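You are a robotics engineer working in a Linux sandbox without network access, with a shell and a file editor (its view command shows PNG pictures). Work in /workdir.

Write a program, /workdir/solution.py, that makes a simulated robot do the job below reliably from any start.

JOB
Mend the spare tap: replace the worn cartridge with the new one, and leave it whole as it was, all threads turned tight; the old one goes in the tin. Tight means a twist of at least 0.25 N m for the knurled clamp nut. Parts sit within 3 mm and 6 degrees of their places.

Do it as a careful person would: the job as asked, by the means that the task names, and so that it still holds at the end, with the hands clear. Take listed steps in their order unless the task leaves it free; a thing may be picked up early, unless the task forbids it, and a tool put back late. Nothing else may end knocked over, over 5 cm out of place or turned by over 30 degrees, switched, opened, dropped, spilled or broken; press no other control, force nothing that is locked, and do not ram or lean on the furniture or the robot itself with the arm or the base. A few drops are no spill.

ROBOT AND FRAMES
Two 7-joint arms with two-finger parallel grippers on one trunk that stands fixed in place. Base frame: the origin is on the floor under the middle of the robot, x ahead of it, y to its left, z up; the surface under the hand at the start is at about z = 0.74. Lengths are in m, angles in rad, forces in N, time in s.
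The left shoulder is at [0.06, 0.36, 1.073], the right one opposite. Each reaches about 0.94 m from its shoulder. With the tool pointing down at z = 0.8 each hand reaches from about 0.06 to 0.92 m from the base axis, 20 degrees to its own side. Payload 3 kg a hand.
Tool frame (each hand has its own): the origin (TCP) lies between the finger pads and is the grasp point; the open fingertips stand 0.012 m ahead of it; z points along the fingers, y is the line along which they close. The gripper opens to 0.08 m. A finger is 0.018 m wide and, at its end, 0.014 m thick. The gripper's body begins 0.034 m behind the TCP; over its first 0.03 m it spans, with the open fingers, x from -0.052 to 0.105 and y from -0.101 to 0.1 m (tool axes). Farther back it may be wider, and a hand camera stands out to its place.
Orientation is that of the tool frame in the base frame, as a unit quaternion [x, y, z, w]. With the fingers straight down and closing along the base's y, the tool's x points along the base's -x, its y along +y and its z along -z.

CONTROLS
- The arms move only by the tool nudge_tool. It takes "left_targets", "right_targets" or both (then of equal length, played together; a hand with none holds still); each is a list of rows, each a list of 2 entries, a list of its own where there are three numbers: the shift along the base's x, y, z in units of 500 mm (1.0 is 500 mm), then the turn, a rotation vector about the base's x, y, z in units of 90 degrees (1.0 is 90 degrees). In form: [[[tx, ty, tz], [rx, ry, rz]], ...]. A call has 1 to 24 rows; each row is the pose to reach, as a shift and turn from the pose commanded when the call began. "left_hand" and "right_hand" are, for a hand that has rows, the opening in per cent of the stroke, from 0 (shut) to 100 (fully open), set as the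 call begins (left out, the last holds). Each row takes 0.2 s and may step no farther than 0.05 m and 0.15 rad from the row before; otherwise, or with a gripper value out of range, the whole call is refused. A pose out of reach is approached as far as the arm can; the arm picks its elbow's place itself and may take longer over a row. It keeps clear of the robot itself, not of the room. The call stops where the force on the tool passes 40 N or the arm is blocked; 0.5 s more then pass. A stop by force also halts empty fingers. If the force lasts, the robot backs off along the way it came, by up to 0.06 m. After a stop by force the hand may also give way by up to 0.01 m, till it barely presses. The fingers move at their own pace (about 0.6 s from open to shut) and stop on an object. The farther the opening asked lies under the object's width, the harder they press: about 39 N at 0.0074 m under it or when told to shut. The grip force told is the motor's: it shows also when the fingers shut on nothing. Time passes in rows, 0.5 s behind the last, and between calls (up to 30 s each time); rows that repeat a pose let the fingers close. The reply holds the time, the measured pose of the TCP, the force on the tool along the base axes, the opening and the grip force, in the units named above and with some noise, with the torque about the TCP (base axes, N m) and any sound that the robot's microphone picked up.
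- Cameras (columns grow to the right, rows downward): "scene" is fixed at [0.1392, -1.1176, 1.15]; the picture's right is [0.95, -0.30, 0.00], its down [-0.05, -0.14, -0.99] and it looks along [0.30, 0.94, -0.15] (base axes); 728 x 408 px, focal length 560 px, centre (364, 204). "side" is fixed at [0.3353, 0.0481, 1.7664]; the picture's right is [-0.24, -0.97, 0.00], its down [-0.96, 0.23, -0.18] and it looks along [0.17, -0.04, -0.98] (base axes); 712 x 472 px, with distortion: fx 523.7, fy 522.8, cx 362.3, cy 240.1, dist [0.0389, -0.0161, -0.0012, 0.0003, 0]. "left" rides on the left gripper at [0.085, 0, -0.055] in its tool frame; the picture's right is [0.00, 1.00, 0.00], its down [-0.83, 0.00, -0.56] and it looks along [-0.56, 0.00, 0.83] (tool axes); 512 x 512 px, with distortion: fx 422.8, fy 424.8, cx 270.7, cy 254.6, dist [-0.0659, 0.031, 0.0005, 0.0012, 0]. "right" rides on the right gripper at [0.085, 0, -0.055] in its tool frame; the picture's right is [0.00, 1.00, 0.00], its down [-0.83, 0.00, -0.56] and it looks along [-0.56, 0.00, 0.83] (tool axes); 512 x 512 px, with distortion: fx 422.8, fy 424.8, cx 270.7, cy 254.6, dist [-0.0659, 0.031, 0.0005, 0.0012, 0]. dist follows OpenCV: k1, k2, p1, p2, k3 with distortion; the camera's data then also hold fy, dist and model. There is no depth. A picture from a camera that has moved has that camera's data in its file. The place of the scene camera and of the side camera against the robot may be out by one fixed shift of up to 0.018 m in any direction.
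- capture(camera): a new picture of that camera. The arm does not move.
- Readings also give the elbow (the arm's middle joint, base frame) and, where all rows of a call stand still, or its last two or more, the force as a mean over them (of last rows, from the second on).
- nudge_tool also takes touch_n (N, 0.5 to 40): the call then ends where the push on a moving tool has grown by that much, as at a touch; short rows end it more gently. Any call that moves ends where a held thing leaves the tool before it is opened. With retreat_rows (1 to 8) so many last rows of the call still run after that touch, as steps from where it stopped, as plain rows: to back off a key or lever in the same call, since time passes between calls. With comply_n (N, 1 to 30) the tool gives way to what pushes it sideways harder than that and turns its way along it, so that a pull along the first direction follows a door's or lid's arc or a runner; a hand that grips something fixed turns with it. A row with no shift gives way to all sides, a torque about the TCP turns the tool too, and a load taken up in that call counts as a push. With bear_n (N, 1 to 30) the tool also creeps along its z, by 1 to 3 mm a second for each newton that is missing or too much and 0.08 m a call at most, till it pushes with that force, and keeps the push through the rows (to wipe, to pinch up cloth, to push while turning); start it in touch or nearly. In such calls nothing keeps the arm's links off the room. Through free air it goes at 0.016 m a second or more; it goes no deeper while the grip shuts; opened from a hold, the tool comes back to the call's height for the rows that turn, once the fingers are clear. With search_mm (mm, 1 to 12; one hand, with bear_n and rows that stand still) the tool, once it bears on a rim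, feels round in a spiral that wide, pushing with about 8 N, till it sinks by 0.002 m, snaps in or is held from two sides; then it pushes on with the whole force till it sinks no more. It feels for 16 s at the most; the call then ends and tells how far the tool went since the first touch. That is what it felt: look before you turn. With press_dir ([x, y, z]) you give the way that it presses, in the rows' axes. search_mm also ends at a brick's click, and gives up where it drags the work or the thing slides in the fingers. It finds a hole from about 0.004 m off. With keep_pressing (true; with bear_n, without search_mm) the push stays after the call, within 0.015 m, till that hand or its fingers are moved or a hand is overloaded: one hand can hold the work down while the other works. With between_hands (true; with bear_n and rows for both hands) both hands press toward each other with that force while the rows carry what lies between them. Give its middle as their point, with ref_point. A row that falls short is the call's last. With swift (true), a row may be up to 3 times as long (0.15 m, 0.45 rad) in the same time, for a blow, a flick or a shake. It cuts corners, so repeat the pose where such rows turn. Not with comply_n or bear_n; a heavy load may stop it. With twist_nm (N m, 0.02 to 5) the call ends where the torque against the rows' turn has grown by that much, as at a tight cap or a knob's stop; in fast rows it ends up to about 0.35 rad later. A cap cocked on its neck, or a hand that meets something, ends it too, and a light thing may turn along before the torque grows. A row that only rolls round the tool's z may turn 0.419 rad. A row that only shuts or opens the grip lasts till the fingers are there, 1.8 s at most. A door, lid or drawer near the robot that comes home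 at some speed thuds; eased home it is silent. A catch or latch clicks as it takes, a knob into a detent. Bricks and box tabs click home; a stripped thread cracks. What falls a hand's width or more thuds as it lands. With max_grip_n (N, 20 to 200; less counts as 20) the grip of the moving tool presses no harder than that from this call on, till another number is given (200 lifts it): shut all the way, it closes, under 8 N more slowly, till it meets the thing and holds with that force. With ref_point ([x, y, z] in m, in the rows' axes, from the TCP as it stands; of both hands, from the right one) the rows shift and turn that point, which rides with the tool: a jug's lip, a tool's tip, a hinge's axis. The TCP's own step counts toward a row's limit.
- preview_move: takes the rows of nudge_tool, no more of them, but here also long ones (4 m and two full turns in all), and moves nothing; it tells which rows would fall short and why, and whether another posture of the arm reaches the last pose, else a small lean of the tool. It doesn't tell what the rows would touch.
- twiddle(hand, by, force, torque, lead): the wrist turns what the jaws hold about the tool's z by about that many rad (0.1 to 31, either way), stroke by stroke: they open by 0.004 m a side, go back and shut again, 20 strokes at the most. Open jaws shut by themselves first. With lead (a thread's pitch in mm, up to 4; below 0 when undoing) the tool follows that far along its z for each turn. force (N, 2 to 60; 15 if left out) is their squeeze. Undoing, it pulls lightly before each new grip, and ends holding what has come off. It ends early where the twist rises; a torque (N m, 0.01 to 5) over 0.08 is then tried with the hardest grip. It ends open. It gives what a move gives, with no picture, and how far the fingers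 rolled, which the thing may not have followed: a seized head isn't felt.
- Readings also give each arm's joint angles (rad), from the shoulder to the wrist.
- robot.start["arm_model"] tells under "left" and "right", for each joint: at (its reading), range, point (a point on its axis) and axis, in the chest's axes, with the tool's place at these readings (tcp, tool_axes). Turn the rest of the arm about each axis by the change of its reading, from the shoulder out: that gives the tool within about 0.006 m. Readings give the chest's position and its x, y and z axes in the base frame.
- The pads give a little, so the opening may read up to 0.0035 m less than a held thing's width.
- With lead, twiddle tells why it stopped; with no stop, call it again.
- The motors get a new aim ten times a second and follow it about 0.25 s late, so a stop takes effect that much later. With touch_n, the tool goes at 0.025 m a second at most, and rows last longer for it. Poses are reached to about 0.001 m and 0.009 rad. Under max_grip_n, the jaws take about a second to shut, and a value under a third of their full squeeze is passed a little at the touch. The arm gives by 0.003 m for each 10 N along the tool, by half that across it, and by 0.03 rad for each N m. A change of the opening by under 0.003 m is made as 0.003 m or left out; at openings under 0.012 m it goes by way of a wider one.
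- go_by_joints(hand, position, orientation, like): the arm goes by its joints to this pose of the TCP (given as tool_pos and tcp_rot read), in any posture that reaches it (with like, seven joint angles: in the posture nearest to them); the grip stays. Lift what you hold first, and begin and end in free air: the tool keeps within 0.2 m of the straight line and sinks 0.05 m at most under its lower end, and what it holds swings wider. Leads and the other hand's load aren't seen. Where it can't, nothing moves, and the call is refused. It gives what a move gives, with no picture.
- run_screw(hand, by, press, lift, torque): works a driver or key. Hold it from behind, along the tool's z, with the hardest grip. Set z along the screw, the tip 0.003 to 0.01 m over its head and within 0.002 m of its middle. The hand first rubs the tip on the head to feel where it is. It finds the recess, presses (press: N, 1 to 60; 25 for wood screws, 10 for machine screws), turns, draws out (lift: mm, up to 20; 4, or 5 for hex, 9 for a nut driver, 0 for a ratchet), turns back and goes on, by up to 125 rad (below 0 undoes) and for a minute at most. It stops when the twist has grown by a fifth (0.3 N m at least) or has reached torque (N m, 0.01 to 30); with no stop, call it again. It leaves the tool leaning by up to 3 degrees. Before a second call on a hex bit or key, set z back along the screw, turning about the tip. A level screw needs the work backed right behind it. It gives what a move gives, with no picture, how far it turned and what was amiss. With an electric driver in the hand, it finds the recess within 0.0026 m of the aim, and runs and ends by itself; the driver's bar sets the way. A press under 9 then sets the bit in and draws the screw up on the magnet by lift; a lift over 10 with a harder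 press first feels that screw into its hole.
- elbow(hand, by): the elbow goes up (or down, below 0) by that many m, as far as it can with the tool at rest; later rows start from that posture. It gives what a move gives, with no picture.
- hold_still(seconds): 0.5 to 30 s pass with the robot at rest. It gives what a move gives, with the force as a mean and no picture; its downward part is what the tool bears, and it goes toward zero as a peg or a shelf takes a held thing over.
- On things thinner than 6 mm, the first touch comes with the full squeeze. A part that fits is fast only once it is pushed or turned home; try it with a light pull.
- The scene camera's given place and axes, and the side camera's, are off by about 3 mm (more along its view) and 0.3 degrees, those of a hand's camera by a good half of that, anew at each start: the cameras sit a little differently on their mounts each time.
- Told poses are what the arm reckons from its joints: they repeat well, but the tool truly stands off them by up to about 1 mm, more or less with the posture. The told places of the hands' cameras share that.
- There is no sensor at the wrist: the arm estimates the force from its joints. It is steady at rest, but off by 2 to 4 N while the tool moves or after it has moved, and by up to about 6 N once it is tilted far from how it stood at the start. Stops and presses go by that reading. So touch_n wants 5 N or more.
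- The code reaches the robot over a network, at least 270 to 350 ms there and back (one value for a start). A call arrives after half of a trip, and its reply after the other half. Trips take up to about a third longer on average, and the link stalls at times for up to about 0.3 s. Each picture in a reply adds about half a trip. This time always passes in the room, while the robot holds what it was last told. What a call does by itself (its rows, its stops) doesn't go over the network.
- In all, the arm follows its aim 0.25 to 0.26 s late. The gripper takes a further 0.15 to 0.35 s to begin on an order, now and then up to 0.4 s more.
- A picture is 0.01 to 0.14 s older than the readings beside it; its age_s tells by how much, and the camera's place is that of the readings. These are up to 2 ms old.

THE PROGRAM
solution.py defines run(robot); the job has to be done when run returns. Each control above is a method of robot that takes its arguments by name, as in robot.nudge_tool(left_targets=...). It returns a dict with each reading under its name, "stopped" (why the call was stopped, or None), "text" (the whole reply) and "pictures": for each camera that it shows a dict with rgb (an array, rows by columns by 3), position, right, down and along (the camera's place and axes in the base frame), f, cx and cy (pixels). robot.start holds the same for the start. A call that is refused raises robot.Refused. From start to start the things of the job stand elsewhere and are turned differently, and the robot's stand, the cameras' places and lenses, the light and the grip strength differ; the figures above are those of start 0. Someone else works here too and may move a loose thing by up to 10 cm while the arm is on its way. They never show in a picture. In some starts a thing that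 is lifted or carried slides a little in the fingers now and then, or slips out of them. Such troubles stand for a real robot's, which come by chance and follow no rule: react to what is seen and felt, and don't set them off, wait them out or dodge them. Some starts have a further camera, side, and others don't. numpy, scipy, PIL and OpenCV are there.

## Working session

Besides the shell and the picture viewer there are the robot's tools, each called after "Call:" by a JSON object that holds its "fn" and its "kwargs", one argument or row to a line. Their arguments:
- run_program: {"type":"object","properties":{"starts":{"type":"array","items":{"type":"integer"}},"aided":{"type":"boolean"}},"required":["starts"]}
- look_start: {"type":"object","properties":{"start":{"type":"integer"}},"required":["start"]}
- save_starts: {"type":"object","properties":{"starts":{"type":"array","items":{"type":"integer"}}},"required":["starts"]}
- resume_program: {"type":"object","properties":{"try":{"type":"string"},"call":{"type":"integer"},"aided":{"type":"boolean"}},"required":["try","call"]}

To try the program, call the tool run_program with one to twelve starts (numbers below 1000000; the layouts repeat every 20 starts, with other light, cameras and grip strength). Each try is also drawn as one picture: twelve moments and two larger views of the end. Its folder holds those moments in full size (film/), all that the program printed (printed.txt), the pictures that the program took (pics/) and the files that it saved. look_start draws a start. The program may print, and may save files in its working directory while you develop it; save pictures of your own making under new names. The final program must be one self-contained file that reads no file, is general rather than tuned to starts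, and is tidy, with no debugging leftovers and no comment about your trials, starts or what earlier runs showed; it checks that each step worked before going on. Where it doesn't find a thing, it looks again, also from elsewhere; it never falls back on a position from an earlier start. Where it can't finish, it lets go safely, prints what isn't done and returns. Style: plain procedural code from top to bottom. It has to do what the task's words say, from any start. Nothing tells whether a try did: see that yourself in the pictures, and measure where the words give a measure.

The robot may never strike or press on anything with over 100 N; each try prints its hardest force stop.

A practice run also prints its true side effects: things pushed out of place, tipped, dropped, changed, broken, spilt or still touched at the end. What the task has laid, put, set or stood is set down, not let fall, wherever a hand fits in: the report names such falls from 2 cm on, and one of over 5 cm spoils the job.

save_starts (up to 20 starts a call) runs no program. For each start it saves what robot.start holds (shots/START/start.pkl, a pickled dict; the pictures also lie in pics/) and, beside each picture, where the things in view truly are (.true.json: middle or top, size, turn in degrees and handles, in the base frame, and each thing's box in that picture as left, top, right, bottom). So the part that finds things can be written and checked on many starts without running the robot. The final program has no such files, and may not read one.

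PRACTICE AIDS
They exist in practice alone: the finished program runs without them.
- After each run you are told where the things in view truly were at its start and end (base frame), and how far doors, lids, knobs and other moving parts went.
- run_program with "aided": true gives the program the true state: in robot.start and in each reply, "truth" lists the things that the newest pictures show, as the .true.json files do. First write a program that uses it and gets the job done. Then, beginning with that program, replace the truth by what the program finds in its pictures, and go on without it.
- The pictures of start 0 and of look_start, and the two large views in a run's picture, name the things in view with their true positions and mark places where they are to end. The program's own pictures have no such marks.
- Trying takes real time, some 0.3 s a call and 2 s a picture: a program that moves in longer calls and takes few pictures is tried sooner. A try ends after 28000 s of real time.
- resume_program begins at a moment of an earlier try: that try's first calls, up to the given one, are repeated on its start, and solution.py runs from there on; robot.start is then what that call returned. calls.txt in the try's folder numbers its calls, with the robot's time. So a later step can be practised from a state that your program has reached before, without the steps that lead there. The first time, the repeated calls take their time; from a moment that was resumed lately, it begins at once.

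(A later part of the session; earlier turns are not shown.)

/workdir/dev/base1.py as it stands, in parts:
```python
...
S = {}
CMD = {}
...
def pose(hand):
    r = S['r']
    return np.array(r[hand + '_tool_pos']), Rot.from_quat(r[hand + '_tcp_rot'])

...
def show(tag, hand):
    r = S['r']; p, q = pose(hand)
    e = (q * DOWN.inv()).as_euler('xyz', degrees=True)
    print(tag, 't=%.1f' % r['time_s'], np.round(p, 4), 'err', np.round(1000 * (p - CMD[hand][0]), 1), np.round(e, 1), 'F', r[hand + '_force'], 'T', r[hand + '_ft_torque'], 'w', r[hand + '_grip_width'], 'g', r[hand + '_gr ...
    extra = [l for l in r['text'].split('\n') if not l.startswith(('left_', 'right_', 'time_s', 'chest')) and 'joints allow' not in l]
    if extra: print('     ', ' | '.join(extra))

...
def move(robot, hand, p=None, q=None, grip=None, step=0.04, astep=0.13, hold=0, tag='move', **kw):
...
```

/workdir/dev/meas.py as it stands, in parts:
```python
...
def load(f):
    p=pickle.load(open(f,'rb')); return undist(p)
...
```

Call:
{"fn": "run_program", "kwargs": {
  "starts": [4,5,6,7,8,9],
  "aided": true
}}

```text
start 4: the program ran to its end; ended at 344 s after 206 calls; force stops 0; side effects: none; picture: runs/014_start4/film.png
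truly, at the start (base frame, m): new cartridge middle [0.489, -0.05, 0.776], turned -16.0 degrees; dome cover middle [0.533, 0.05, 0.842], turned -90.0 degrees; spare tap lever middle [0.5, 0.05, 0.876], turned -90.0 degrees; scrap tray top [0.598, -0.085, 0.744], turned -90.0 degrees; swivel spout middle [0.48, 0.332, 0.825], turned -90.0 degrees; filter housing middle [0.623, 0.34, 0.798], turned -90.0 degrees; filter housing middle [0.623, 0.43, 0.798], turned -90.0 degrees; spout holder middle [0.498, 0.332, 0.751], turned -90.0 degrees; centring ring middle [0.383, 0.344, 0.746], turned -90.0 degrees; brown pizza box left lid wing middle [0.578, -0.39, 0.741], turned to 0.0 degrees (shut 90.0, open 0.0); tin middle [0.598, -0.085, 0.753], turned -90.0 degrees; brown pizza box lid flap middle [0.685, -0.281, 0.741], turned to 0.0 degrees (shut 90.0, open 0.0); filter housing middle [0.623, 0.52, 0.798], turned -90.0 degrees; centring ring middle [0.383, 0.422, 0.746], turned -90.0 degrees; brown pizza box lid middle [0.685, -0.393, 0.741], turned to 0.0 degrees (shut 90.0, open 0.0)
truly, at the end (base frame, m): new cartridge middle [0.533, 0.05, 0.841], turned -16.0 degrees; dome cover middle [0.533, 0.05, 0.842], turned -59.0 degrees; spare tap lever middle [0.5, 0.05, 0.873], turned -91.0 degrees; worn cartridge middle [0.598, -0.086, 0.78], turned -95.0 degrees; scrap tray top [0.598, -0.085, 0.744], turned -90.0 degrees; swivel spout middle [0.48, 0.332, 0.825], turned -90.0 degrees; centring ring middle [0.383, 0.422, 0.746], turned -90.0 degrees; centring ring middle [0.383, 0.344, 0.746], turned -90.0 degrees; centring ring middle [0.383, 0.5, 0.746], turned -90.0 degrees; spout holder middle [0.498, 0.332, 0.751], turned -90.0 degrees; filter housing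 middle [0.623, 0.43, 0.798], turned -90.0 degrees; filter housing middle [0.623, 0.34, 0.798], turned -90.0 degrees; filter base middle [0.503, 0.56, 0.763], turned -90.0 degrees; housing seal middle [0.383, 0.601, 0.743], turned -90.0 degrees; filter housing middle [0.623, 0.52, 0.798], turned -90.0 degrees; brown pizza box left lid wing middle [0.578, -0.39, 0.741], turned to 0.0 degrees (shut 90.0, open 0.0)
truly, parts that move: brown pizza box left lid wing turns from 90 (shut) to 0 (open) degrees: 0 at the start, 0 to 0 on the way, 0 at the end; brown pizza box lid flap turns from 90 (shut) to 0 (open) degrees: 0 at the start, 0 to 0 on the way, 0 at the end; brown pizza box lid turns from 90 (shut) to 0 (open) degrees: 0 at the start, 0 to 0 on the way, 0 at the end; brown pizza box left back ear turns from 90 (shut) to 0 (open) degrees: 0 at the start, 0 to 0 on the way, 0 at the end; brown pizza box right lid wing turns from 90 (shut) to 0 (open) degrees: 0 at the start, 0 to 0 on the way, 0 at the end
0.0505 0.8776] err [0. 0. 2.] [ 0.1 -0.2  1.1] F [-0.5, 1.8, -0.7] Tz 0.23 w 0.0576 g 0.0 j7 0.986
   !! heard: pop
leave l t=339.5 [0.5338 0.0509 0.9394] err [ 0.8  0.9 -0.6] [-0.  -0.2  1.1] F [1.2, 2.0, -0.1] Tz 0.22 w 0.0576 g 0.0 j7 0.888
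up l t=341.4 [0.5341 0.0512 1.0202] err [1.1 1.2 0.2] [-0.  -0.2  1.1] F [1.4, 0.3, -0.5] Tz 0.04 w 0.0576 g 0.0 j7 0.768
away l t=344.2 [0.3606 0.3995 1.0803] err [ 0.6 -0.5  0.3] [-0.3 -0.5  1. ] F [0.6, 1.6, -1.4] Tz 0.28 w 0.0576 g 0.1 j7 -0.374
DONE
................................................................................................................................................................................................................................................................................................................................................................................................................................................................................................................................................................................................................................................................................................................................................................................................................................................................................................................................................................................................................................................................................................................................................................................................................................................................................................................................................................................................................................................................................................................................................................................................................................................................................................................................................................................................................................................................................................................................................................................................................................................................................

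start 5: the program ran to its end; ended at 218 s after 136 calls; force stops 0; side effects: none; picture: runs/014_start5/film.png
truly, at the start (base frame, m): new cartridge middle [0.347, -0.05, 0.776], turned 147.0 degrees; dome cover middle [0.533, 0.0, 0.842], turned -90.0 degrees; spare tap lever middle [0.5, 0.0, 0.876], turned -90.0 degrees; scrap tray top [0.534, 0.119, 0.744], turned -168.0 degrees; swivel spout middle [0.48, 0.282, 0.825], turned -90.0 degrees; filter housing middle [0.623, 0.29, 0.798], turned -90.0 degrees; filter housing middle [0.623, 0.38, 0.798], turned -90.0 degrees; spout holder middle [0.498, 0.282, 0.751], turned -90.0 degrees; tin middle [0.534, 0.119, 0.753], turned -168.0 degrees; filter housing middle [0.623, 0.47, 0.798], turned -90.0 degrees; centring ring middle [0.383, 0.294, 0.746], turned -90.0 degrees; leaflet middle [0.772, -0.006, 0.873], turned -86.0 degrees; centring ring middle [0.383, 0.372, 0.746], turned -90.0 degrees; filter base middle [0.503, 0.51, 0.763], turned -90.0 degrees
truly, at the end (base frame, m): new cartridge middle [0.533, 0.0, 0.841], turned 147.0 degrees; knurled clamp nut middle [0.529, -0.239, 0.753], turned -140.0 degrees; dome cover middle [0.413, 0.05, 0.759], turned -76.0 degrees; spare tap lever middle [0.422, -0.101, 0.753], turned -70.0 degrees; worn cartridge middle [0.534, 0.119, 0.78], turned -40.0 degrees; scrap tray top [0.534, 0.119, 0.744], turned -168.0 degrees; brown pizza box lid flap middle [0.685, -0.331, 0.741], turned to 0.0 degrees (shut 90.0, open 0.0); leaflet middle [0.772, -0.006, 0.873], turned -86.0 degrees; swivel spout middle [0.48, 0.282, 0.825], turned -90.0 degrees; tin middle [0.534, 0.119, 0.753], turned -168.0 degrees; brown pizza box left lid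 wing middle [0.579, -0.44, 0.741], turned to 0.0 degrees (shut 90.0, open 0.0); centring ring middle [0.383, 0.372, 0.746], turned -90.0 degrees; centring ring middle [0.383, 0.45, 0.746], turned -90.0 degrees; centring ring middle [0.383, 0.294, 0.746], turned -90.0 degrees; brown pizza box lid middle [0.685, -0.443, 0.741], turned to 0.0 degrees (shut 90.0, open 0.0); housing seal middle [0.383, 0.551, 0.743], turned -90.0 degrees
truly, parts that move: brown pizza box left lid wing turns from 90 (shut) to 0 (open) degrees: 0 at the start, 0 to 0 on the way, 0 at the end; brown pizza box left back ear turns from 90 (shut) to 0 (open) degrees: 0 at the start, 0 to 0 on the way, 0 at the end; brown pizza box lid flap turns from 90 (shut) to 0 (open) degrees: 0 at the start, 0 to 0 on the way, 0 at the end; brown pizza box lid turns from 90 (shut) to 0 (open) degrees: 0 at the start, 0 to 0 on the way, 0 at the end
 [0.  0.1 0. ] [-0.1 -0.  -2.1] F [0.2, 0.2, -0.8] Tz -0.1 w 0.049 g 42.2 j7 0.916
lift r t=214.5 [ 0.5346 -0.1611  0.9001] err [0. 0. 0.] [ 0.1  0.1 -1.9] F [-1.7, 0.0, -2.2] Tz 0.03 w 0.0 g 21.0 j7 0.639
   !! stopped in row 5 (right hand): the held thing left the tool; the commanded pose is now the measured one
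   !! LOST nut
[{'name': 'knurled clamp nut', 'centre': [0.529, -0.239, 0.753], 'size': [0.049, 0.049, 0.025], 'yaw': -140.0, 'tilt': 180, 'foot_top_z': [0.74, 0.765]}]
STOP lost nut
................................................................................................................................................................................................................................................................................................................................................................................................................................................................................................................................................................................................................................................................................................................................................................................................................................................................................................................................................................................................................................................................................................................................................................................................................................................................................................................................................................................................................................................................................................................................................................................................................................................................................................................................................................................................................................................................................................................................................................................................................................................................................

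start 6: the program ran to its end; ended at 146 s after 85 calls; force stops 0; side effects: none; picture: runs/014_start6/film.png
truly, at the start (base frame, m): new cartridge middle [0.631, -0.012, 0.776], turned -133.0 degrees; dome cover middle [0.533, -0.1, 0.842], turned -90.0 degrees; spare tap lever middle [0.5, -0.1, 0.876], turned -90.0 degrees; scrap tray top [0.598, -0.235, 0.744], turned -90.0 degrees; swivel spout middle [0.48, 0.182, 0.825], turned -90.0 degrees; tin middle [0.598, -0.235, 0.753], turned -90.0 degrees; brown pizza box lid flap middle [0.685, -0.431, 0.741], turned to 0.0 degrees (shut 90.0, open 0.0); brown pizza box left lid wing middle [0.579, -0.54, 0.741], turned to 0.0 degrees (shut 90.0, open 0.0); centring ring middle [0.383, 0.194, 0.746], turned -90.0 degrees; spout holder middle [0.498, 0.182, 0.751], turned -90.0 degrees; filter housing middle [0.623, 0.19, 0.798], turned -90.0 degrees; brown pizza box lid middle [0.685, -0.543, 0.741], turned to 0.0 degrees (shut 90.0, open 0.0); centring ring middle [0.383, 0.272, 0.746], turned -90.0 degrees; filter housing middle [0.623, 0.28, 0.798], turned -90.0 degrees; brown pizza box right lid wing middle [0.792, -0.54, 0.741], turned to 0.0 degrees (shut 90.0, open 0.0)
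truly, at the end (base frame, m): new cartridge middle [0.631, -0.012, 0.776], turned -133.0 degrees; knurled clamp nut middle [0.408, -0.099, 0.778], turned -98.0 degrees; dome cover middle [0.453, 0.01, 0.759], turned -102.0 degrees; spare tap lever middle [0.389, -0.098, 0.753], turned -90.0 degrees; worn cartridge middle [0.533, -0.1, 0.841], turned -90.0 degrees; scrap tray top [0.598, -0.235, 0.744], turned -90.0 degrees; tin middle [0.598, -0.235, 0.753], turned -90.0 degrees; centring ring middle [0.383, 0.35, 0.746], turned -90.0 degrees; housing seal middle [0.383, 0.451, 0.743], turned -90.0 degrees; filter base middle [0.503, 0.41, 0.763], turned -90.0 degrees; centring ring middle [0.383, 0.272, 0.746], turned -90.0 degrees; swivel spout middle [0.48, 0.182, 0.825], turned -90.0 degrees; housing seal middle [0.383, 0.538, 0.743], turned -90.0 degrees; brown pizza box lid flap middle [0.685, -0.431, 0.741], turned to 0.0 degrees (shut 90.0, open 0.0); filter housing middle [0.623, 0.37, 0.798], turned -90.0 degrees; centring ring middle [0.383, 0.194, 0.746], turned -90.0 degrees
truly, parts that move: brown pizza box lid flap turns from 90 (shut) to 0 (open) degrees: 0 at the start, 0 to 0 on the way, 0 at the end; brown pizza box left lid wing turns from 90 (shut) to 0 (open) degrees: 0 at the start, 0 to 0 on the way, 0 at the end; brown pizza box lid turns from 90 (shut) to 0 (open) degrees: 0 at the start, 0 to 0 on the way, 0 at the end; brown pizza box right lid wing turns from 90 (shut) to 0 (open) degrees: 0 at the start, 0 to 0 on the way, 0 at the end
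37.6 j7 -2.604
    INHAND nut [ 0.2 -0.1 -0.6] tilt 0 yaw -137
carry r t=142.2 [ 0.4631 -0.2     0.9357] err [0. 0. 0.] [ 0.  -0.4 26.6] F [-0.1, -0.3, -0.3] Tz 0.01 w 0.0264 g 0.0 j7 -0.433
   !! heard: thud | stopped in row 24 (right hand): the held thing left the tool; the commanded pose is now the measured one
   !! LOST nut
[{'name': 'knurled clamp nut', 'centre': [0.408, -0.099, 0.778], 'size': [0.049, 0.049, 0.025], 'yaw': -98.0, 'tilt': 176, 'foot_top_z': [0.764, 0.793]}]
STOP lost nut
.............................................................................................................................................................................................................................................................................................................................................................................................................................................................................................................................................................................................................................................................................................................................................................................................................................................................................................................................................................................................................................................................................................................................................................................................................................................................................................................................................................................................................................................................................................................................................................................................................................................................................................................................................................................................................................................................................................................................................................................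...................................................................................................

start 7: the program ran to its end; ended at 204 s after 135 calls; force stops 0; side effects: none; picture: runs/014_start7/film.png
truly, at the start (base frame, m): new cartridge middle [0.608, 0.23, 0.776], turned -172.0 degrees; dome cover middle [0.533, 0.05, 0.842], turned -90.0 degrees; spare tap lever middle [0.5, 0.05, 0.876], turned -90.0 degrees; scrap tray top [0.598, -0.085, 0.744], turned -90.0 degrees; filter housing middle [0.623, 0.34, 0.798], turned -90.0 degrees; brown pizza box lid flap middle [0.685, -0.281, 0.741], turned to 0.0 degrees (shut 90.0, open 0.0); swivel spout middle [0.48, 0.332, 0.825], turned -90.0 degrees; tin middle [0.598, -0.085, 0.753], turned -90.0 degrees; filter housing middle [0.623, 0.43, 0.798], turned -90.0 degrees; brown pizza box lid middle [0.685, -0.393, 0.741], turned to 0.0 degrees (shut 90.0, open 0.0); leaflet middle [0.837, 0.06, 0.873], turned -77.0 degrees; brown pizza box left lid wing middle [0.578, -0.39, 0.741], turned to 0.0 degrees (shut 90.0, open 0.0); brown pizza box right lid wing middle [0.792, -0.39, 0.741], turned to 0.0 degrees (shut 90.0, open 0.0); filter housing middle [0.623, 0.52, 0.798], turned -90.0 degrees; spout holder middle [0.498, 0.332, 0.751], turned -90.0 degrees
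truly, at the end (base frame, m): new cartridge middle [0.534, 0.05, 0.841], turned -172.0 degrees; knurled clamp nut middle [0.453, 0.16, 0.753], turned -63.0 degrees; dome cover middle [0.443, -0.051, 0.759], turned -82.0 degrees; spare tap lever middle [0.391, 0.062, 0.753], turned -95.0 degrees; worn cartridge middle [0.598, -0.086, 0.78], turned -94.0 degrees; scrap tray top [0.598, -0.085, 0.744], turned -90.0 degrees; swivel spout middle [0.48, 0.332, 0.825], turned -90.0 degrees; spout holder middle [0.498, 0.332, 0.751], turned -90.0 degrees; centring ring middle [0.383, 0.344, 0.746], turned -90.0 degrees; filter housing middle [0.623, 0.34, 0.798], turned -90.0 degrees; centring ring middle [0.383, 0.422, 0.746], turned -90.0 degrees; tin middle [0.598, -0.085, 0.753], turned -90.0 degrees; filter housing middle [0.623, 0.43, 0.798], turned -90.0 degrees; centring ring middle [0.383, 0.5, 0.746], turned -90.0 degrees; leaflet middle [0.837, 0.06, 0.873], turned -77.0 degrees; filter housing middle [0.623, 0.52, 0.798], turned -90.0 degrees
truly, parts that move: brown pizza box lid flap turns from 90 (shut) to 0 (open) degrees: 0 at the start, 0 to 0 on the way, 0 at the end; brown pizza box lid turns from 90 (shut) to 0 (open) degrees: 0 at the start, 0 to 0 on the way, 0 at the end; brown pizza box left lid wing turns from 90 (shut) to 0 (open) degrees: 0 at the start, 0 to 0 on the way, 0 at the end; brown pizza box right lid wing turns from 90 (shut) to 0 (open) degrees: 0 at the start, 0 to 0 on the way, 0 at the end; brown pizza box left back ear turns from 90 (shut) to 0 (open) degrees: 0 at the start, 0 to 0 on the way, 0 at the end; brown pizza box back wall turns from 90 (shut) to 0 (open) degrees: -0 at the start, -0 to -0 on the way, -0 at the end
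-0.4 -0.1  0.1] [ -0.1  -0.1 -11.8] F [0.2, -1.3, -1.4] Tz 0.01 w 0.049 g 33.5 j7 0.539
lift l t=200.4 [0.4542 0.1596 0.8566] err [0. 0. 0.] [  0.1   0.1 -11.8] F [1.0, -2.0, -3.8] Tz -0.04 w 0.0 g 25.4 j7 0.349
   !! stopped in row 4 (left hand): the held thing left the tool; the commanded pose is now the measured one
   !! LOST nut
[{'name': 'knurled clamp nut', 'centre': [0.453, 0.16, 0.753], 'size': [0.049, 0.049, 0.025], 'yaw': -63.0, 'tilt': 0, 'foot_top_z': [0.74, 0.765]}]
STOP lost nut
.............................................................................................................................................................................................................................................................................................................................................................................................................................................................................................................................................................................................................................................................................................................................................................................................................................................................................................................................................................................................................................................................................................................................................................................................................................................................................................................................................................................................................................................................................................................................................................................................................................................................................................................................................................................................................................................................................................................................................................................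...................................................................................................

start 8: the program ran to its end; ended at 319 s after 184 calls; force stops 1, the hardest at 40 N; side effects: st cover is still touched; picture: runs/014_start8/film.png
truly, at the start (base frame, m): new cartridge middle [0.564, 0.115, 0.776], turned -42.0 degrees; dome cover middle [0.483, 0.05, 0.842], turned -90.0 degrees; spare tap lever middle [0.45, 0.05, 0.876], turned -90.0 degrees; scrap tray top [0.429, 0.219, 0.744], turned -115.0 degrees; swivel spout middle [0.43, 0.332, 0.825], turned -90.0 degrees; filter housing middle [0.573, 0.34, 0.798], turned -90.0 degrees; filter housing middle [0.573, 0.43, 0.798], turned -90.0 degrees; spout holder middle [0.448, 0.332, 0.751], turned -90.0 degrees; filter housing middle [0.573, 0.52, 0.798], turned -90.0 degrees; centring ring middle [0.333, 0.344, 0.746], turned -90.0 degrees; centring ring middle [0.333, 0.422, 0.746], turned -90.0 degrees; tin middle [0.429, 0.219, 0.753], turned -115.0 degrees; brown pizza box lid flap middle [0.635, -0.281, 0.741], turned to 0.0 degrees (shut 90.0, open 0.0); centring ring middle [0.333, 0.5, 0.746], turned -90.0 degrees; filter base middle [0.453, 0.56, 0.763], turned -90.0 degrees; brown pizza box left lid wing middle [0.528, -0.39, 0.741], turned to 0.0 degrees (shut 90.0, open 0.0)
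truly, at the end (base frame, m): new cartridge middle [0.484, 0.05, 0.841], turned -42.0 degrees; knurled clamp nut middle [0.483, 0.05, 0.839], turned -46.0 degrees; dome cover middle [0.488, 0.049, 0.905], turned 72.0 degrees; spare tap lever middle [0.341, 0.025, 0.753], turned -81.0 degrees; worn cartridge middle [0.43, 0.219, 0.78], turned -136.0 degrees; scrap tray top [0.429, 0.219, 0.744], turned -115.0 degrees; tin middle [0.429, 0.219, 0.753], turned -115.0 degrees; swivel spout middle [0.43, 0.332, 0.825], turned -90.0 degrees; leaflet middle [0.793, 0.11, 0.873], turned -81.0 degrees; filter housing middle [0.573, 0.34, 0.798], turned -90.0 degrees; spout holder middle [0.448, 0.332, 0.751], turned -90.0 degrees; centring ring middle [0.333, 0.344, 0.746], turned -90.0 degrees; brown pizza box left lid wing middle [0.528, -0.39, 0.741], turned to 0.0 degrees (shut 90.0, open 0.0); brown pizza box left back ear middle [0.519, -0.51, 0.741], turned to 0.0 degrees (shut 90.0, open 0.0); brown pizza box lid flap middle [0.635, -0.281, 0.741], turned to 0.0 degrees (shut 90.0, open 0.0); filter housing middle [0.573, 0.43, 0.798], turned -90.0 degrees
truly, parts that move: brown pizza box lid flap turns from 90 (shut) to 0 (open) degrees: 0 at the start, 0 to 0 on the way, 0 at the end; brown pizza box left lid wing turns from 90 (shut) to 0 (open) degrees: 0 at the start, 0 to 0 on the way, 0 at the end; brown pizza box lid turns from 90 (shut) to 0 (open) degrees: 0 at the start, 0 to 0 on the way, 0 at the end; brown pizza box left side turns from 90 (shut) to 0 (open) degrees: 0 at the start, 0 to 0 on the way, 0 at the end; brown pizza box back wall turns from 90 (shut) to 0 (open) degrees: -0 at the start, -0 to -0 on the way, -0 at the end; brown pizza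 box left back ear turns from 90 (shut) to 0 (open) degrees: 0 at the start, 0 to 0 on the way, 0 at the end; brown pizza box right lid wing turns from 90 (shut) to 0 (open) degrees: 0 at the start, 0 to 0 on the way, 0 at the end
.0485 0.9128] err [ 0.  -0.1  3.9] [0.2 0.2 0.2] F [0.8, 0.4, -0.1] Tz 0.04 w 0.0561 g 25.9 j7 0.789
   !! stops so far: 1, the hardest at 40 N
onto l t=317.7 [0.4867 0.0482 0.9126] err [ 0.5 -0.4  3.7] [0.2 0.2 0.2] F [-1.8, -0.7, -0.2] Tz -0.01 w 0.0561 g 26.3 j7 0.789
   !! stops so far: 1, the hardest at 40 N
coax l t=319.0 [0.4869 0.0485 0.9128] err [0.2 0.3 4.2] [0.2 0.2 0.2] F [-1.5, -0.9, -1.0] Tz -0.02 w 0.0561 g 25.8 j7 0.789
   !! stops so far: 1, the hardest at 40 N
STOP stuck dome
......................................................................................................................................................................................................................................................................................................................................................................................................................................................................................................................................................................................................................................................................................................................................................................................................................................................................................................................................................................................................................................................................................................................................................................................................................................................................................................................................................................................................................................................................................................................................................................................................................................................................................................................................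..........................................................................................................................................................................................................................................................................................................................................

start 9: the program ran to its end; ended at 184 s after 117 calls; force stops 0; side effects: none; picture: runs/014_start9/film.png
truly, at the start (base frame, m): new cartridge middle [0.508, 0.205, 0.776], turned 115.0 degrees; dome cover middle [0.483, 0.05, 0.842], turned -90.0 degrees; spare tap lever middle [0.45, 0.05, 0.876], turned -90.0 degrees; scrap tray top [0.548, -0.085, 0.744], turned -90.0 degrees; swivel spout middle [0.431, 0.332, 0.825], turned -90.0 degrees; tin middle [0.548, -0.085, 0.753], turned -90.0 degrees; filter housing middle [0.573, 0.34, 0.798], turned -90.0 degrees; filter housing middle [0.573, 0.43, 0.798], turned -90.0 degrees; brown pizza box lid flap middle [0.635, -0.281, 0.741], turned to 0.0 degrees (shut 90.0, open 0.0); filter housing middle [0.573, 0.52, 0.798], turned -90.0 degrees; brown pizza box left lid wing middle [0.528, -0.39, 0.741], turned to 0.0 degrees (shut 90.0, open 0.0); brown pizza box lid middle [0.635, -0.393, 0.741], turned to 0.0 degrees (shut 90.0, open 0.0); spout holder middle [0.448, 0.332, 0.751], turned -90.0 degrees; leaflet middle [0.776, 0.058, 0.873], turned -97.0 degrees; centring ring middle [0.333, 0.344, 0.746], turned -90.0 degrees; centring ring middle [0.333, 0.422, 0.746], turned -90.0 degrees
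truly, at the end (base frame, m): new cartridge middle [0.503, 0.224, 0.776], turned 117.0 degrees; knurled clamp nut middle [0.404, 0.16, 0.753], turned -59.0 degrees; dome cover middle [0.383, -0.05, 0.759], turned -92.0 degrees; spare tap lever middle [0.34, 0.065, 0.753], turned -99.0 degrees; worn cartridge middle [0.548, -0.085, 0.78], turned -97.0 degrees; scrap tray top [0.548, -0.085, 0.744], turned -90.0 degrees; swivel spout middle [0.431, 0.332, 0.825], turned -90.0 degrees; filter housing middle [0.573, 0.34, 0.798], turned -90.0 degrees; spout holder middle [0.448, 0.332, 0.751], turned -90.0 degrees; filter housing middle [0.573, 0.43, 0.798], turned -90.0 degrees; centring ring middle [0.333, 0.344, 0.746], turned -90.0 degrees; leaflet middle [0.776, 0.058, 0.873], turned -97.0 degrees; centring ring middle [0.333, 0.422, 0.746], turned -90.0 degrees; tin middle [0.548, -0.085, 0.753], turned -90.0 degrees; filter housing middle [0.573, 0.52, 0.798], turned -90.0 degrees; brown pizza box left lid wing middle [0.528, -0.39, 0.741], turned to 0.0 degrees (shut 90.0, open 0.0)
truly, parts that move: brown pizza box lid flap turns from 90 (shut) to 0 (open) degrees: 0 at the start, 0 to 0 on the way, 0 at the end; brown pizza box left lid wing turns from 90 (shut) to 0 (open) degrees: 0 at the start, 0 to 0 on the way, 0 at the end; brown pizza box lid turns from 90 (shut) to 0 (open) degrees: 0 at the start, 0 to 0 on the way, 0 at the end; brown pizza box right lid wing turns from 90 (shut) to 0 (open) degrees: 0 at the start, 0 to 0 on the way, 0 at the end; brown pizza box left back ear turns from 90 (shut) to 0 (open) degrees: 0 at the start, 0 to 0 on the way, 0 at the end; brown pizza box left side turns from 90 (shut) to 0 (open) degrees: 0 at the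 start, 0 to 0 on the way, 0 at the end; brown pizza box back wall turns from 90 (shut) to 0 (open) degrees: -0 at the start, -0 to -0 on the way, -0 at the end
806 ] err [-0.7  0.   0. ] [ 0.   0.  15.9] F [0.8, -0.3, -0.4] Tz -0.06 w 0.0094 g 34.4 j7 0.813
lift l t=180.4 [0.5077 0.2052 0.9035] err [0. 0. 0.] [ 0.  0. 16.] F [1.2, 0.1, -0.3] Tz -0.04 w 0.0 g 26.5 j7 0.648
   !! stopped in row 4 (left hand): the held thing left the tool; the commanded pose is now the measured one
   !! LOST new
[{'name': 'new cartridge', 'centre': [0.503, 0.224, 0.776], 'size': [0.035, 0.035, 0.072], 'yaw': 117.0, 'tilt': 0, 'foot_top_z': [0.74, 0.812]}]
STOP lost new
............................................................................................................................................................................................................................................................................................................................................................................................................................................................................................................................................................................................................................................................................................................................................................................................................................................................................................................................................................................................................................................................................................................................................................................................................................................................................................................................................................................................................................................................................................................................................................................................................................................................................................................................................................................................................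....................................................................................................................................................................................................................................................................
```

```bash
cd /workdir && for s in 4 5 6 7 8 9; do echo "== $s"; grep -E -B1 "(!!|STOP|DONE)" runs/014_start$s/printed.txt | grep -v "^--" | grep -v "stops so far" | cut -c1-190 | grep -E -B1 "(INHAND|LOST|MOVED|thud|left the|STOP|DONE|force)" | grep -v "^--" | head -24; done
```

```text
== 4
away l t=344.2 [0.3606 0.3995 1.0803] err [ 0.6 -0.5  0.3] [-0.3 -0.5  1. ] F [0.6, 1.6, -1.4] Tz 0.28 w 0.0576 g 0.1 j7 -0.374
DONE
== 5
lift r t=214.5 [ 0.5346 -0.1611  0.9001] err [0. 0. 0.] [ 0.1  0.1 -1.9] F [-1.7, 0.0, -2.2] Tz 0.03 w 0.0 g 21.0 j7 0.639
   !! stopped in row 5 (right hand): the held thing left the tool; the commanded pose is now the measured one
   !! LOST nut
[{'name': 'knurled clamp nut', 'centre': [0.529, -0.239, 0.753], 'size': [0.049, 0.049, 0.025], 'yaw': -140.0, 'tilt': 180, 'foot_top_z': [0.74, 0.765]}]
STOP lost nut
== 6
carry r t=142.2 [ 0.4631 -0.2     0.9357] err [0. 0. 0.] [ 0.  -0.4 26.6] F [-0.1, -0.3, -0.3] Tz 0.01 w 0.0264 g 0.0 j7 -0.433
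   !! heard: thud | stopped in row 24 (right hand): the held thing left the tool; the commanded pose is now the measured one
   !! LOST nut
[{'name': 'knurled clamp nut', 'centre': [0.408, -0.099, 0.778], 'size': [0.049, 0.049, 0.025], 'yaw': -98.0, 'tilt': 176, 'foot_top_z': [0.764, 0.793]}]
STOP lost nut
== 7
lift l t=200.4 [0.4542 0.1596 0.8566] err [0. 0. 0.] [  0.1   0.1 -11.8] F [1.0, -2.0, -3.8] Tz -0.04 w 0.0 g 25.4 j7 0.349
   !! stopped in row 4 (left hand): the held thing left the tool; the commanded pose is now the measured one
   !! LOST nut
[{'name': 'knurled clamp nut', 'centre': [0.453, 0.16, 0.753], 'size': [0.049, 0.049, 0.025], 'yaw': -63.0, 'tilt': 0, 'foot_top_z': [0.74, 0.765]}]
STOP lost nut
== 8
leave l t=81.4 [ 0.4033 -0.0803  0.9301] err [ 0.3 -0.3  0.1] [-0.2  0.1  3.1] F [-0.6, 1.4, -1.8] Tz -0.02 w 0.0794 g 0.1 j7 1.093
   !! heard: thud
   !! MOVED dome cover [0.403, -0.08, 0.759] -88.0 -> [0.405, 0.038, 0.77] 85.0 129
lift l t=304.0 [0.4039 0.0376 0.94  ] err [-0.3  0.6 -0. ] [-0.1  0.2 12.7] F [0.5, -0.6, 0.1] Tz 0.03 w 0.0561 g 26.0 j7 0.946
   !! INHAND dome [-0.9 -0.8 24. ] tilt 129 yaw 162
above l t=307.5 [0.4847 0.0498 0.9135] err [ 1.7 -0.2  3.5] [ 0.2 -0.   0.2] F [1.7, 2.7, 8.4] Tz 0.12 w 0.0561 g 26.4 j7 0.789
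   !! INHAND dome [-1.3  0.2 23.5] tilt 129 yaw 162
coax l t=319.0 [0.4869 0.0485 0.9128] err [0.2 0.3 4.2] [0.2 0.2 0.2] F [-1.5, -0.9, -1.0] Tz -0.02 w 0.0561 g 25.8 j7 0.789
STOP stuck dome
== 9
lift l t=180.4 [0.5077 0.2052 0.9035] err [0. 0. 0.] [ 0.  0. 16.] F [1.2, 0.1, -0.3] Tz -0.04 w 0.0 g 26.5 j7 0.648
   !! stopped in row 4 (left hand): the held thing left the tool; the commanded pose is now the measured one
   !! LOST new
[{'name': 'new cartridge', 'centre': [0.503, 0.224, 0.776], 'size': [0.035, 0.035, 0.072], 'yaw': 117.0, 'tilt': 0, 'foot_top_z': [0.74, 0.812]}]
STOP lost new
```

```bash
cd /workdir && echo "--5"; grep -B8 "LOST" runs/014_start5/printed.txt | cut -c1-170; echo "--6";  grep -B8 "LOST" runs/014_start6/printed.txt | cut -c1-170; echo "--8"; grep -B10 -A3 "heard: thud" runs/014_start8/printed.txt | cut -c1-170; echo "--4"; tail -n 14 runs/014_start4/printed.txt | cut -c1-170
```

```text
--5
pick nut [ 0.534 -0.16   0.74 ] 0.025 -0.04
up r t=203.6 [ 0.5332 -0.0001  0.939 ] err [ 0.2 -0.1 -1. ] [ 0.1 -0.1  2.2] F [-0.6, 3.0, 0.1] Tz -0.07 w 0.031 g 0.0 j7 0.878
over r t=205.4 [ 0.534  -0.1608  0.9396] err [ 0.  -0.8 -0.4] [ 0.  -0.1 -1.9] F [0.1, 1.2, -1.2] Tz -0.01 w 0.071 g 0.0 j7 0.538
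low r t=208.0 [ 0.5342 -0.16    0.7946] err [ 0.2  0.  -0.4] [-0.2 -0.  -2.1] F [-0.1, 2.1, 0.5] Tz 0.05 w 0.071 g 0.1 j7 0.862
down r t=210.2 [ 0.5339 -0.1597  0.7599] err [-0.1  0.3 -0.1] [-0.2 -0.  -2.1] F [-0.1, 0.2, -0.7] Tz -0.12 w 0.071 g 0.0 j7 0.918
shut r t=212.7 [ 0.534  -0.1599  0.76  ] err [0.  0.1 0. ] [-0.1 -0.  -2.1] F [0.2, 0.2, -0.8] Tz -0.1 w 0.049 g 42.2 j7 0.916
lift r t=214.5 [ 0.5346 -0.1611  0.9001] err [0. 0. 0.] [ 0.1  0.1 -1.9] F [-1.7, 0.0, -2.2] Tz 0.03 w 0.0 g 21.0 j7 0.639
   !! stopped in row 5 (right hand): the held thing left the tool; the commanded pose is now the measured one
   !! LOST nut
--6
undo r t=130.3 [ 0.5332 -0.1004  0.8517] err [ 0.2 -0.4 -0. ] [   0.2   -0.  -156.8] F [1.4, 0.2, 1.0] Tz 0.0 w 0.049 g 38.5 j7 -2.485
pull r t=132.2 [ 0.5329 -0.1002  0.8554] err [-0.1 -0.2 -0.3] [   0.2   -0.2 -156.7] F [1.1, 0.3, -1.5] Tz 0.1 w 0.049 g 38.3 j7 -2.492
draw r t=134.9 [ 0.5328 -0.1     0.8956] err [-0.2  0.  -0.2] [   0.2   -0.2 -156.7] F [1.2, 0.7, -2.0] Tz 0.04 w 0.049 g 37.6 j7 -2.55
park nut [ 0.018  0.465 -0.07  -0.1  ]
lift r t=136.3 [ 0.5329 -0.1002  0.9344] err [-0.1 -0.2 -0.6] [   0.1   -0.1 -156.7] F [1.1, 1.1, -1.4] Tz 0.05 w 0.049 g 37.6 j7 -2.604
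    INHAND nut [ 0.2 -0.1 -0.6] tilt 0 yaw -137
carry r t=142.2 [ 0.4631 -0.2     0.9357] err [0. 0. 0.] [ 0.  -0.4 26.6] F [-0.1, -0.3, -0.3] Tz 0.01 w 0.0264 g 0.0 j7 -0.433
   !! heard: thud | stopped in row 24 (right hand): the held thing left the tool; the commanded pose is now the measured one
   !! LOST nut
--8
park dome [ 0.017  0.051 -0.08  -0.13 ]
lift l t=69.5 [0.4833 0.0503 0.9399] err [ 0.3  0.3 -0.1] [0.1 0.2 0.2] F [0.5, 1.9, -1.8] Tz 0.0 w 0.0564 g 26.0 j7 0.698
    INHAND dome [ 0.3 -0.3 -1.1] tilt 0 yaw 0
carry l t=72.2 [ 0.4036 -0.0796  0.9398] err [ 0.6  0.4 -0.2] [-0.1  0.1  2.7] F [1.5, 0.5, -1.6] Tz -0.14 w 0.0564 g 25.6 j7 1.072
    INHAND dome [ 0.6 -0.4 -0.2] tilt 0 yaw -1
lower l t=74.8 [ 0.4033 -0.0807  0.78  ] err [ 0.3 -0.7  0. ] [-0.3  0.1  2.6] F [0.3, 0.5, -1.1] Tz -0.1 w 0.0564 g 25.7 j7 1.264
set l t=77.3 [ 0.4032 -0.0801  0.7647] err [ 0.2 -0.1  0. ] [-0.1  0.1  2.6] F [-0.3, 0.4, -0.3] Tz 0.01 w 0.0564 g 25.9 j7 1.276
    INHAND dome [ 0.2  0.1 -0.3] tilt 0 yaw -1
open l t=79.3 [ 0.4033 -0.0802  0.7648] err [ 0.3 -0.2  0.1] [-0.1  0.1  3.1] F [-0.2, 1.1, -1.3] Tz 0.07 w 0.0794 g 0.1 j7 1.283
leave l t=81.4 [ 0.4033 -0.0803  0.9301] err [ 0.3 -0.3  0.1] [-0.2  0.1  3.1] F [-0.6, 1.4, -1.8] Tz -0.02 w 0.0794 g 0.1 j7 1.093
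   !! heard: thud
   !! MOVED dome cover [0.403, -0.08, 0.759] -88.0 -> [0.405, 0.038, 0.77] 85.0 129
over l t=83.7 [0.4835 0.0498 0.9296] err [ 0.5 -0.2 -0.4] [-0.1  0.1 -0. ] F [-1.0, 0.0, -1.2] Tz 0.06 w 0.0704 g 0.1 j7 0.703
down l t=86.0 [0.483  0.0498 0.8467] err [ 0.  -0.2 -0.3] [0.1 0.1 0.1] F [-0.7, -0.6, -0.2] Tz -0.02 w 0.0704 g 0.1 j7 0.813
--4
above l t=329.5 [0.5337 0.05   0.8996] err [ 0.7  0.  -0.4] [-0.  -0.1  1.1] F [1.2, 2.4, -1.3] Tz 0.37 w 0.0358 g 32.4 j7 0.948
    INHAND lever [ 1.7  0.  -0.4] tilt 0 yaw 0
onto l t=332.4 [0.5344 0.0503 0.8787] err [1.4 0.3 0. ] [-0.  -0.1  1.1] F [0.5, 2.0, 0.4] Tz 0.28 w 0.0358 g 31.6 j7 0.984
    INHAND lever [ 1.4 -0.3 -0.3] tilt 0 yaw 0
press l t=335.2 [0.5345 0.0505 0.8776] err [0.1 0.2 9.4] [ 0.1 -0.3  1.1] F [-8.9, 9.1, 21.9] Tz 0.32 w 0.0358 g 32.6 j7 0.988
   !! heard: snap
ease l t=336.3 [0.5345 0.0505 0.8776] err [0. 0. 2.] [ 0.1 -0.2  1.1] F [-3.8, 4.5, 4.0] Tz 0.33 w 0.0358 g 31.3 j7 0.988
open l t=338.1 [0.5345 0.0505 0.8776] err [0. 0. 2.] [ 0.1 -0.2  1.1] F [-0.5, 1.8, -0.7] Tz 0.23 w 0.0576 g 0.0 j7 0.986
   !! heard: pop
leave l t=339.5 [0.5338 0.0509 0.9394] err [ 0.8  0.9 -0.6] [-0.  -0.2  1.1] F [1.2, 2.0, -0.1] Tz 0.22 w 0.0576 g 0.0 j7 0.888
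up l t=341.4 [0.5341 0.0512 1.0202] err [1.1 1.2 0.2] [-0.  -0.2  1.1] F [1.4, 0.3, -0.5] Tz 0.04 w 0.0576 g 0.0 j7 0.768
away l t=344.2 [0.3606 0.3995 1.0803] err [ 0.6 -0.5  0.3] [-0.3 -0.5  1. ] F [0.6, 1.6, -1.4] Tz 0.28 w 0.0576 g 0.1 j7 -0.374
DONE
..........................................................................................................................................................................
```

View /workdir/runs/014_start8/film.png

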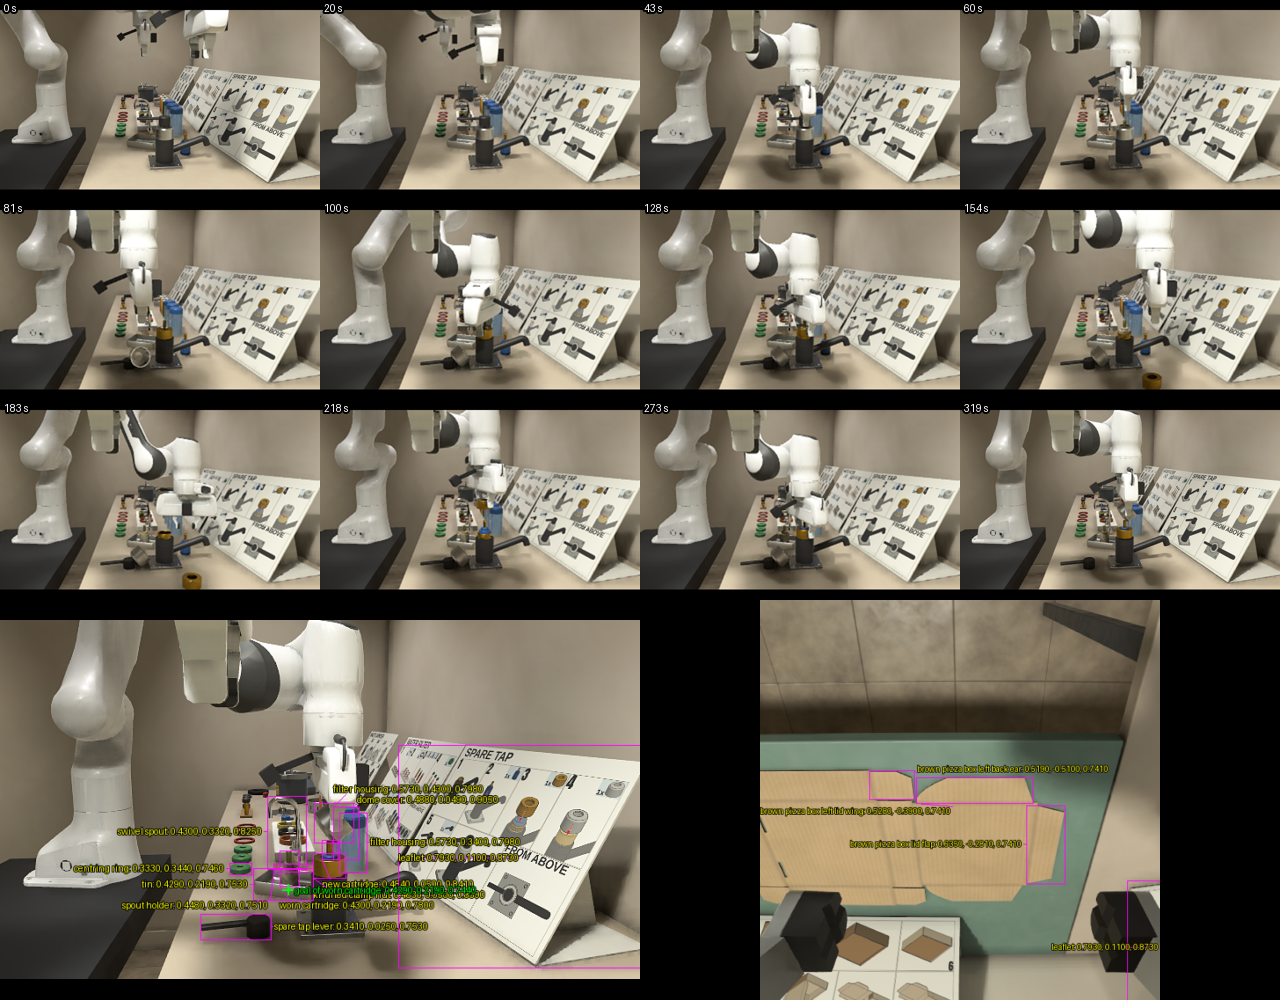

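```bash
cd /workdir && ls runs/014_start8/film runs/014_start8/pics | head -40; python3 - <<'E'
import pickle,glob,cv2,numpy as np
fs=sorted(glob.glob('runs/014_start8/v0*.pkl'))
ims=[]
for f in fs[17:21]:
    d=pickle.load(open(f,'rb')); print(f,d['pos'],[ (t['centre'],t['tilt']) for t in d['truth'] if 'dome' in t['name']])
    ims.append(d['pic']['rgb'][...,::-1])
cv2.imwrite('/tmp/a.png',np.hstack(ims[1:]))
E
```

```text
runs/014_start8/film:
00_0s.png
01_20s.png
02_43s.png
03_60s.png
04_81s.png
05_100s.png
06_128s.png
07_154s.png
08_183s.png
09_218s.png
10_273s.png
11_319s.png

runs/014_start8/pics:
000_left.json
000_left.png
000_right.json
000_right.png
000_scene.json
000_scene.png
000_side.json
000_side.png
002_left.json
002_left.png
004_right.json
004_right.png
009_right.json
009_right.png
012_right.json
012_right.png
014_right.json
014_right.png
021_left.json
021_left.png
024_left.json
024_left.png
026_left.json
026_left.png
030_left.json
runs/014_start8/v018_held_dome.pkl [0.4036, -0.0796, 0.9398] [([0.403, -0.08, 0.934], 0)]
runs/014_start8/v019_held_dome.pkl [0.4032, -0.0801, 0.7647] [([0.403, -0.08, 0.759], 0)]
runs/014_start8/v020_laid_dome.pkl [0.4033, -0.0803, 0.9301] [([0.405, 0.038, 0.77], 129)]
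runs/014_start8/v021_tap_nut.pkl [0.4835, 0.0498, 0.9296] [([0.405, 0.037, 0.77], 129)]
```

View /tmp/a.png

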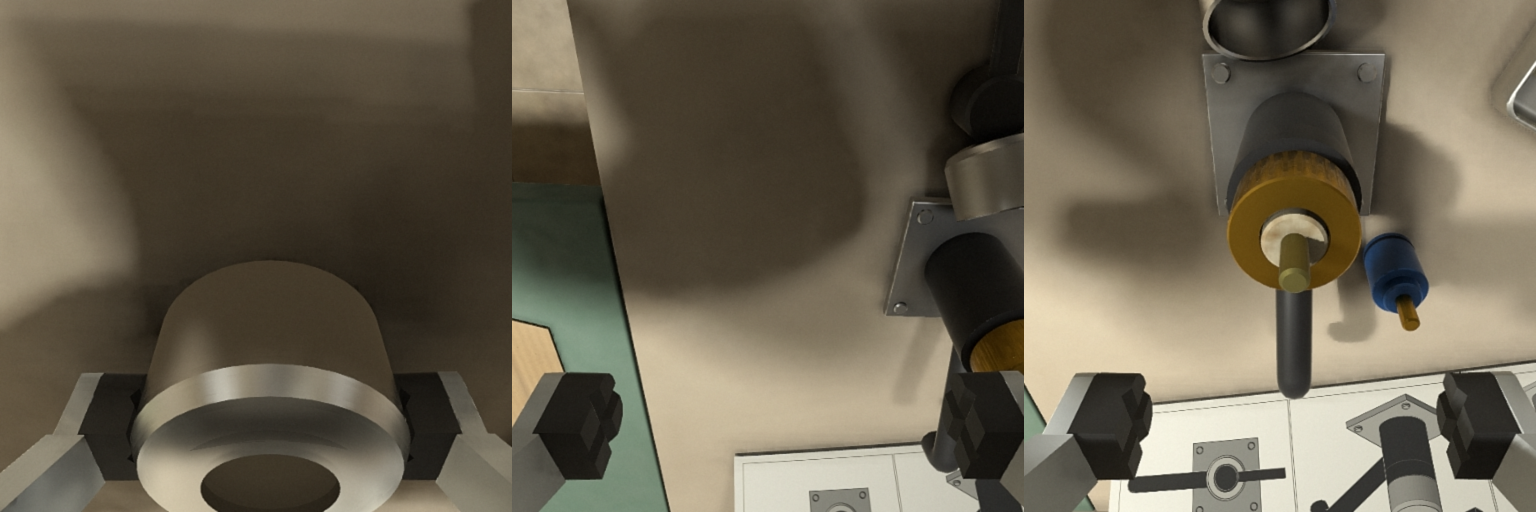

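```bash
cd /workdir && tail -n 14 runs/014_start4/calls.txt | cut -c1-150; grep -h -A2 -E "^(shut|open) " runs/01[34]_start*/printed.txt | grep -c "pop"; for d in runs/013_start* runs/014_start*; do echo $d $(grep -B1 "heard: pop" $d/printed.txt | grep -E "^[a-z]" | awk '{print $1}' | tr '\n' ' '); done; cat dev/base1.py | head -60
```

```text
193 326.0 s nudge_tool
194 326.3 s capture
195 328.1 s nudge_tool
196 329.5 s nudge_tool
197 329.8 s capture
198 332.4 s nudge_tool
199 332.7 s capture
200 335.2 s nudge_tool
201 336.3 s nudge_tool
202 338.1 s nudge_tool
203 339.5 s nudge_tool
204 339.8 s capture
205 341.4 s nudge_tool
206 344.2 s nudge_tool
3
runs/013_start1 draw draw
runs/013_start2 draw draw
runs/013_start3 draw draw open
runs/014_start4 shut draw open
runs/014_start5 draw draw
runs/014_start6 draw draw
runs/014_start7 draw draw
runs/014_start8 draw draw
runs/014_start9 draw draw
import numpy as np, cv2, json, pickle
from scipy.spatial.transform import Rotation as Rot

np.set_printoptions(suppress=True)
DOWN = Rot.from_quat([0, 1, 0, 0])
S = {}
CMD = {}
Z = np.array([0, 0, 1.0])

def pose(hand):
    r = S['r']
    return np.array(r[hand + '_tool_pos']), Rot.from_quat(r[hand + '_tcp_rot'])

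def begin(robot):
    S['r'] = robot.start
    for h in ('left', 'right'): CMD[h] = pose(h)

def yawed(deg, pitch=0):
    return Rot.from_euler('z', deg, degrees=True) * Rot.from_euler('y', -pitch, degrees=True) * DOWN

def show(tag, hand):
    r = S['r']; p, q = pose(hand)
    e = (q * DOWN.inv()).as_euler('xyz', degrees=True)
    print(tag, 't=%.1f' % r['time_s'], np.round(p, 4), 'err', np.round(1000 * (p - CMD[hand][0]), 1), np.round(e, 1), 'F', r[hand + '_force'], 'T', r[hand + '_ft_torque'], 'w', r[hand + '_grip_width'], 'g', r[hand + '_grasp_force'], 'j7', r[hand + '_joint angles'][6])
    extra = [l for l in r['text'].split('\n') if not l.startswith(('left_', 'right_', 'time_s', 'chest')) and 'joints allow' not in l]
    if extra: print('     ', ' | '.join(extra))

def play(robot, hand, rows, grip=None, tag='', **kw):
    """rows: (shift, rotvec) from the commanded pose"""
    a = {hand + '_targets': [[list(np.array(d) / 0.5), list(np.array(w) / (np.pi / 2))] for d, w in rows]}
    if grip is not None: a[hand + '_hand'] = grip
    S['r'] = robot.nudge_tool(**a, **kw)
    if S['r']['stopped'] or 'bear_n' in kw or 'comply_n' in kw:
        CMD[hand] = pose(hand)
    else:
        p, q = CMD[hand]
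        CMD[hand] = (p + rows[-1][0], Rot.from_rotvec(rows[-1][1]) * q)
    show(tag, hand)
    return S['r']

def move(robot, hand, p=None, q=None, grip=None, step=0.04, astep=0.13, hold=0, tag='move', **kw):
    p0, q0 = CMD[hand]
    p = p0 if p is None else np.array(p, float)
    q = q0 if q is None else q
    d = p - p0; rv = (q * q0.inv()).as_rotvec()
    n = max(1, int(np.ceil(max(np.linalg.norm(d) / step, np.linalg.norm(rv) / astep))))
    done = 0
    while done < n:
        k = min(24 - hold, n - done)
        rows = [(d * (i + 1) / n, rv * (i + 1) / n) for i in range(k)]
        done += k
        if done == n: rows += [rows[-1]] * hold
        play(robot, hand, rows, grip, tag, **kw)
        if S['r']['stopped']: break
    return S['r']

def spin(robot, hand, ang, dz=0, astep=0.4, grip=None, tag='spin', hold=0, **kw):
    n = int(np.ceil(abs(ang) / astep))
    rows = [(Z * dz * (i + 1) / n, Z * ang * (i + 1) / n) for i in range(n)]
    return play(robot, hand, rows + [rows[-1]] * hold, grip, tag, **kw)
```

```bash
cd /workdir && cat dev/base1.py | sed -n '1,58p' > /tmp/b.py && cat /tmp/b.py > solution.py && cat >> solution.py <<'E'

def lev(robot):
    r = robot.capture(camera='scene')
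    print('     lever', [(t['centre'], t['yaw'], t['tilt']) for t in r['truth'] if 'lever' in t['name']])

def run(robot):
    h = 'left'
    S['r'] = robot.hold_still(seconds=0.5)
    for x in ('left', 'right'): CMD[x] = pose(x)
    p, q = CMD[h]; P = p.copy()
    def press():
        move(robot, h, P - Z * 0.0105, q, step=0.002, hold=2, tag='press')
    def redo():
        move(robot, h, P - Z * 0.001, q, tag='level')
        move(robot, h, grip=0, tag='shut')
        move(robot, h, P + Z * 0.012, step=0.003, tag='pull')
        move(robot, h, P, step=0.003, tag='back')
    for k in range(2):
        print('A'); press(); move(robot, h, pose(h)[0], tag='ease')
        S['r'] = robot.hold_still(seconds=2); show('still', h)
        move(robot, h, grip=72, tag='open'); lev(robot); redo()
        print('B'); press(); move(robot, h, pose(h)[0] - Z * 0.004, tag='ease')
        move(robot, h, grip=72, hold=3, tag='open'); lev(robot); redo()
        print('C'); press(); move(robot, h, pose(h)[0], tag='ease')
        move(robot, h, grip=41, tag='open1')
        move(robot, h, grip=46, tag='open2')
        move(robot, h, grip=72, tag='open3'); lev(robot); redo()
    print('D')
    move(robot, h, grip=72, tag='open'); lev(robot)
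    move(robot, h, P + Z * 0.03, tag='up')
    move(robot, h, grip=20, tag='narrow')
    move(robot, h, P + Z * 0.015, step=0.002, touch_n=6, tag='touch')
    move(robot, h, pose(h)[0] - Z * 0.0105, step=0.002, hold=2, tag='press')
    move(robot, h, P + Z * 0.04, step=0.01, tag='up'); lev(robot)
    print('.' * 2000)
E
```

```text
(no output)
```

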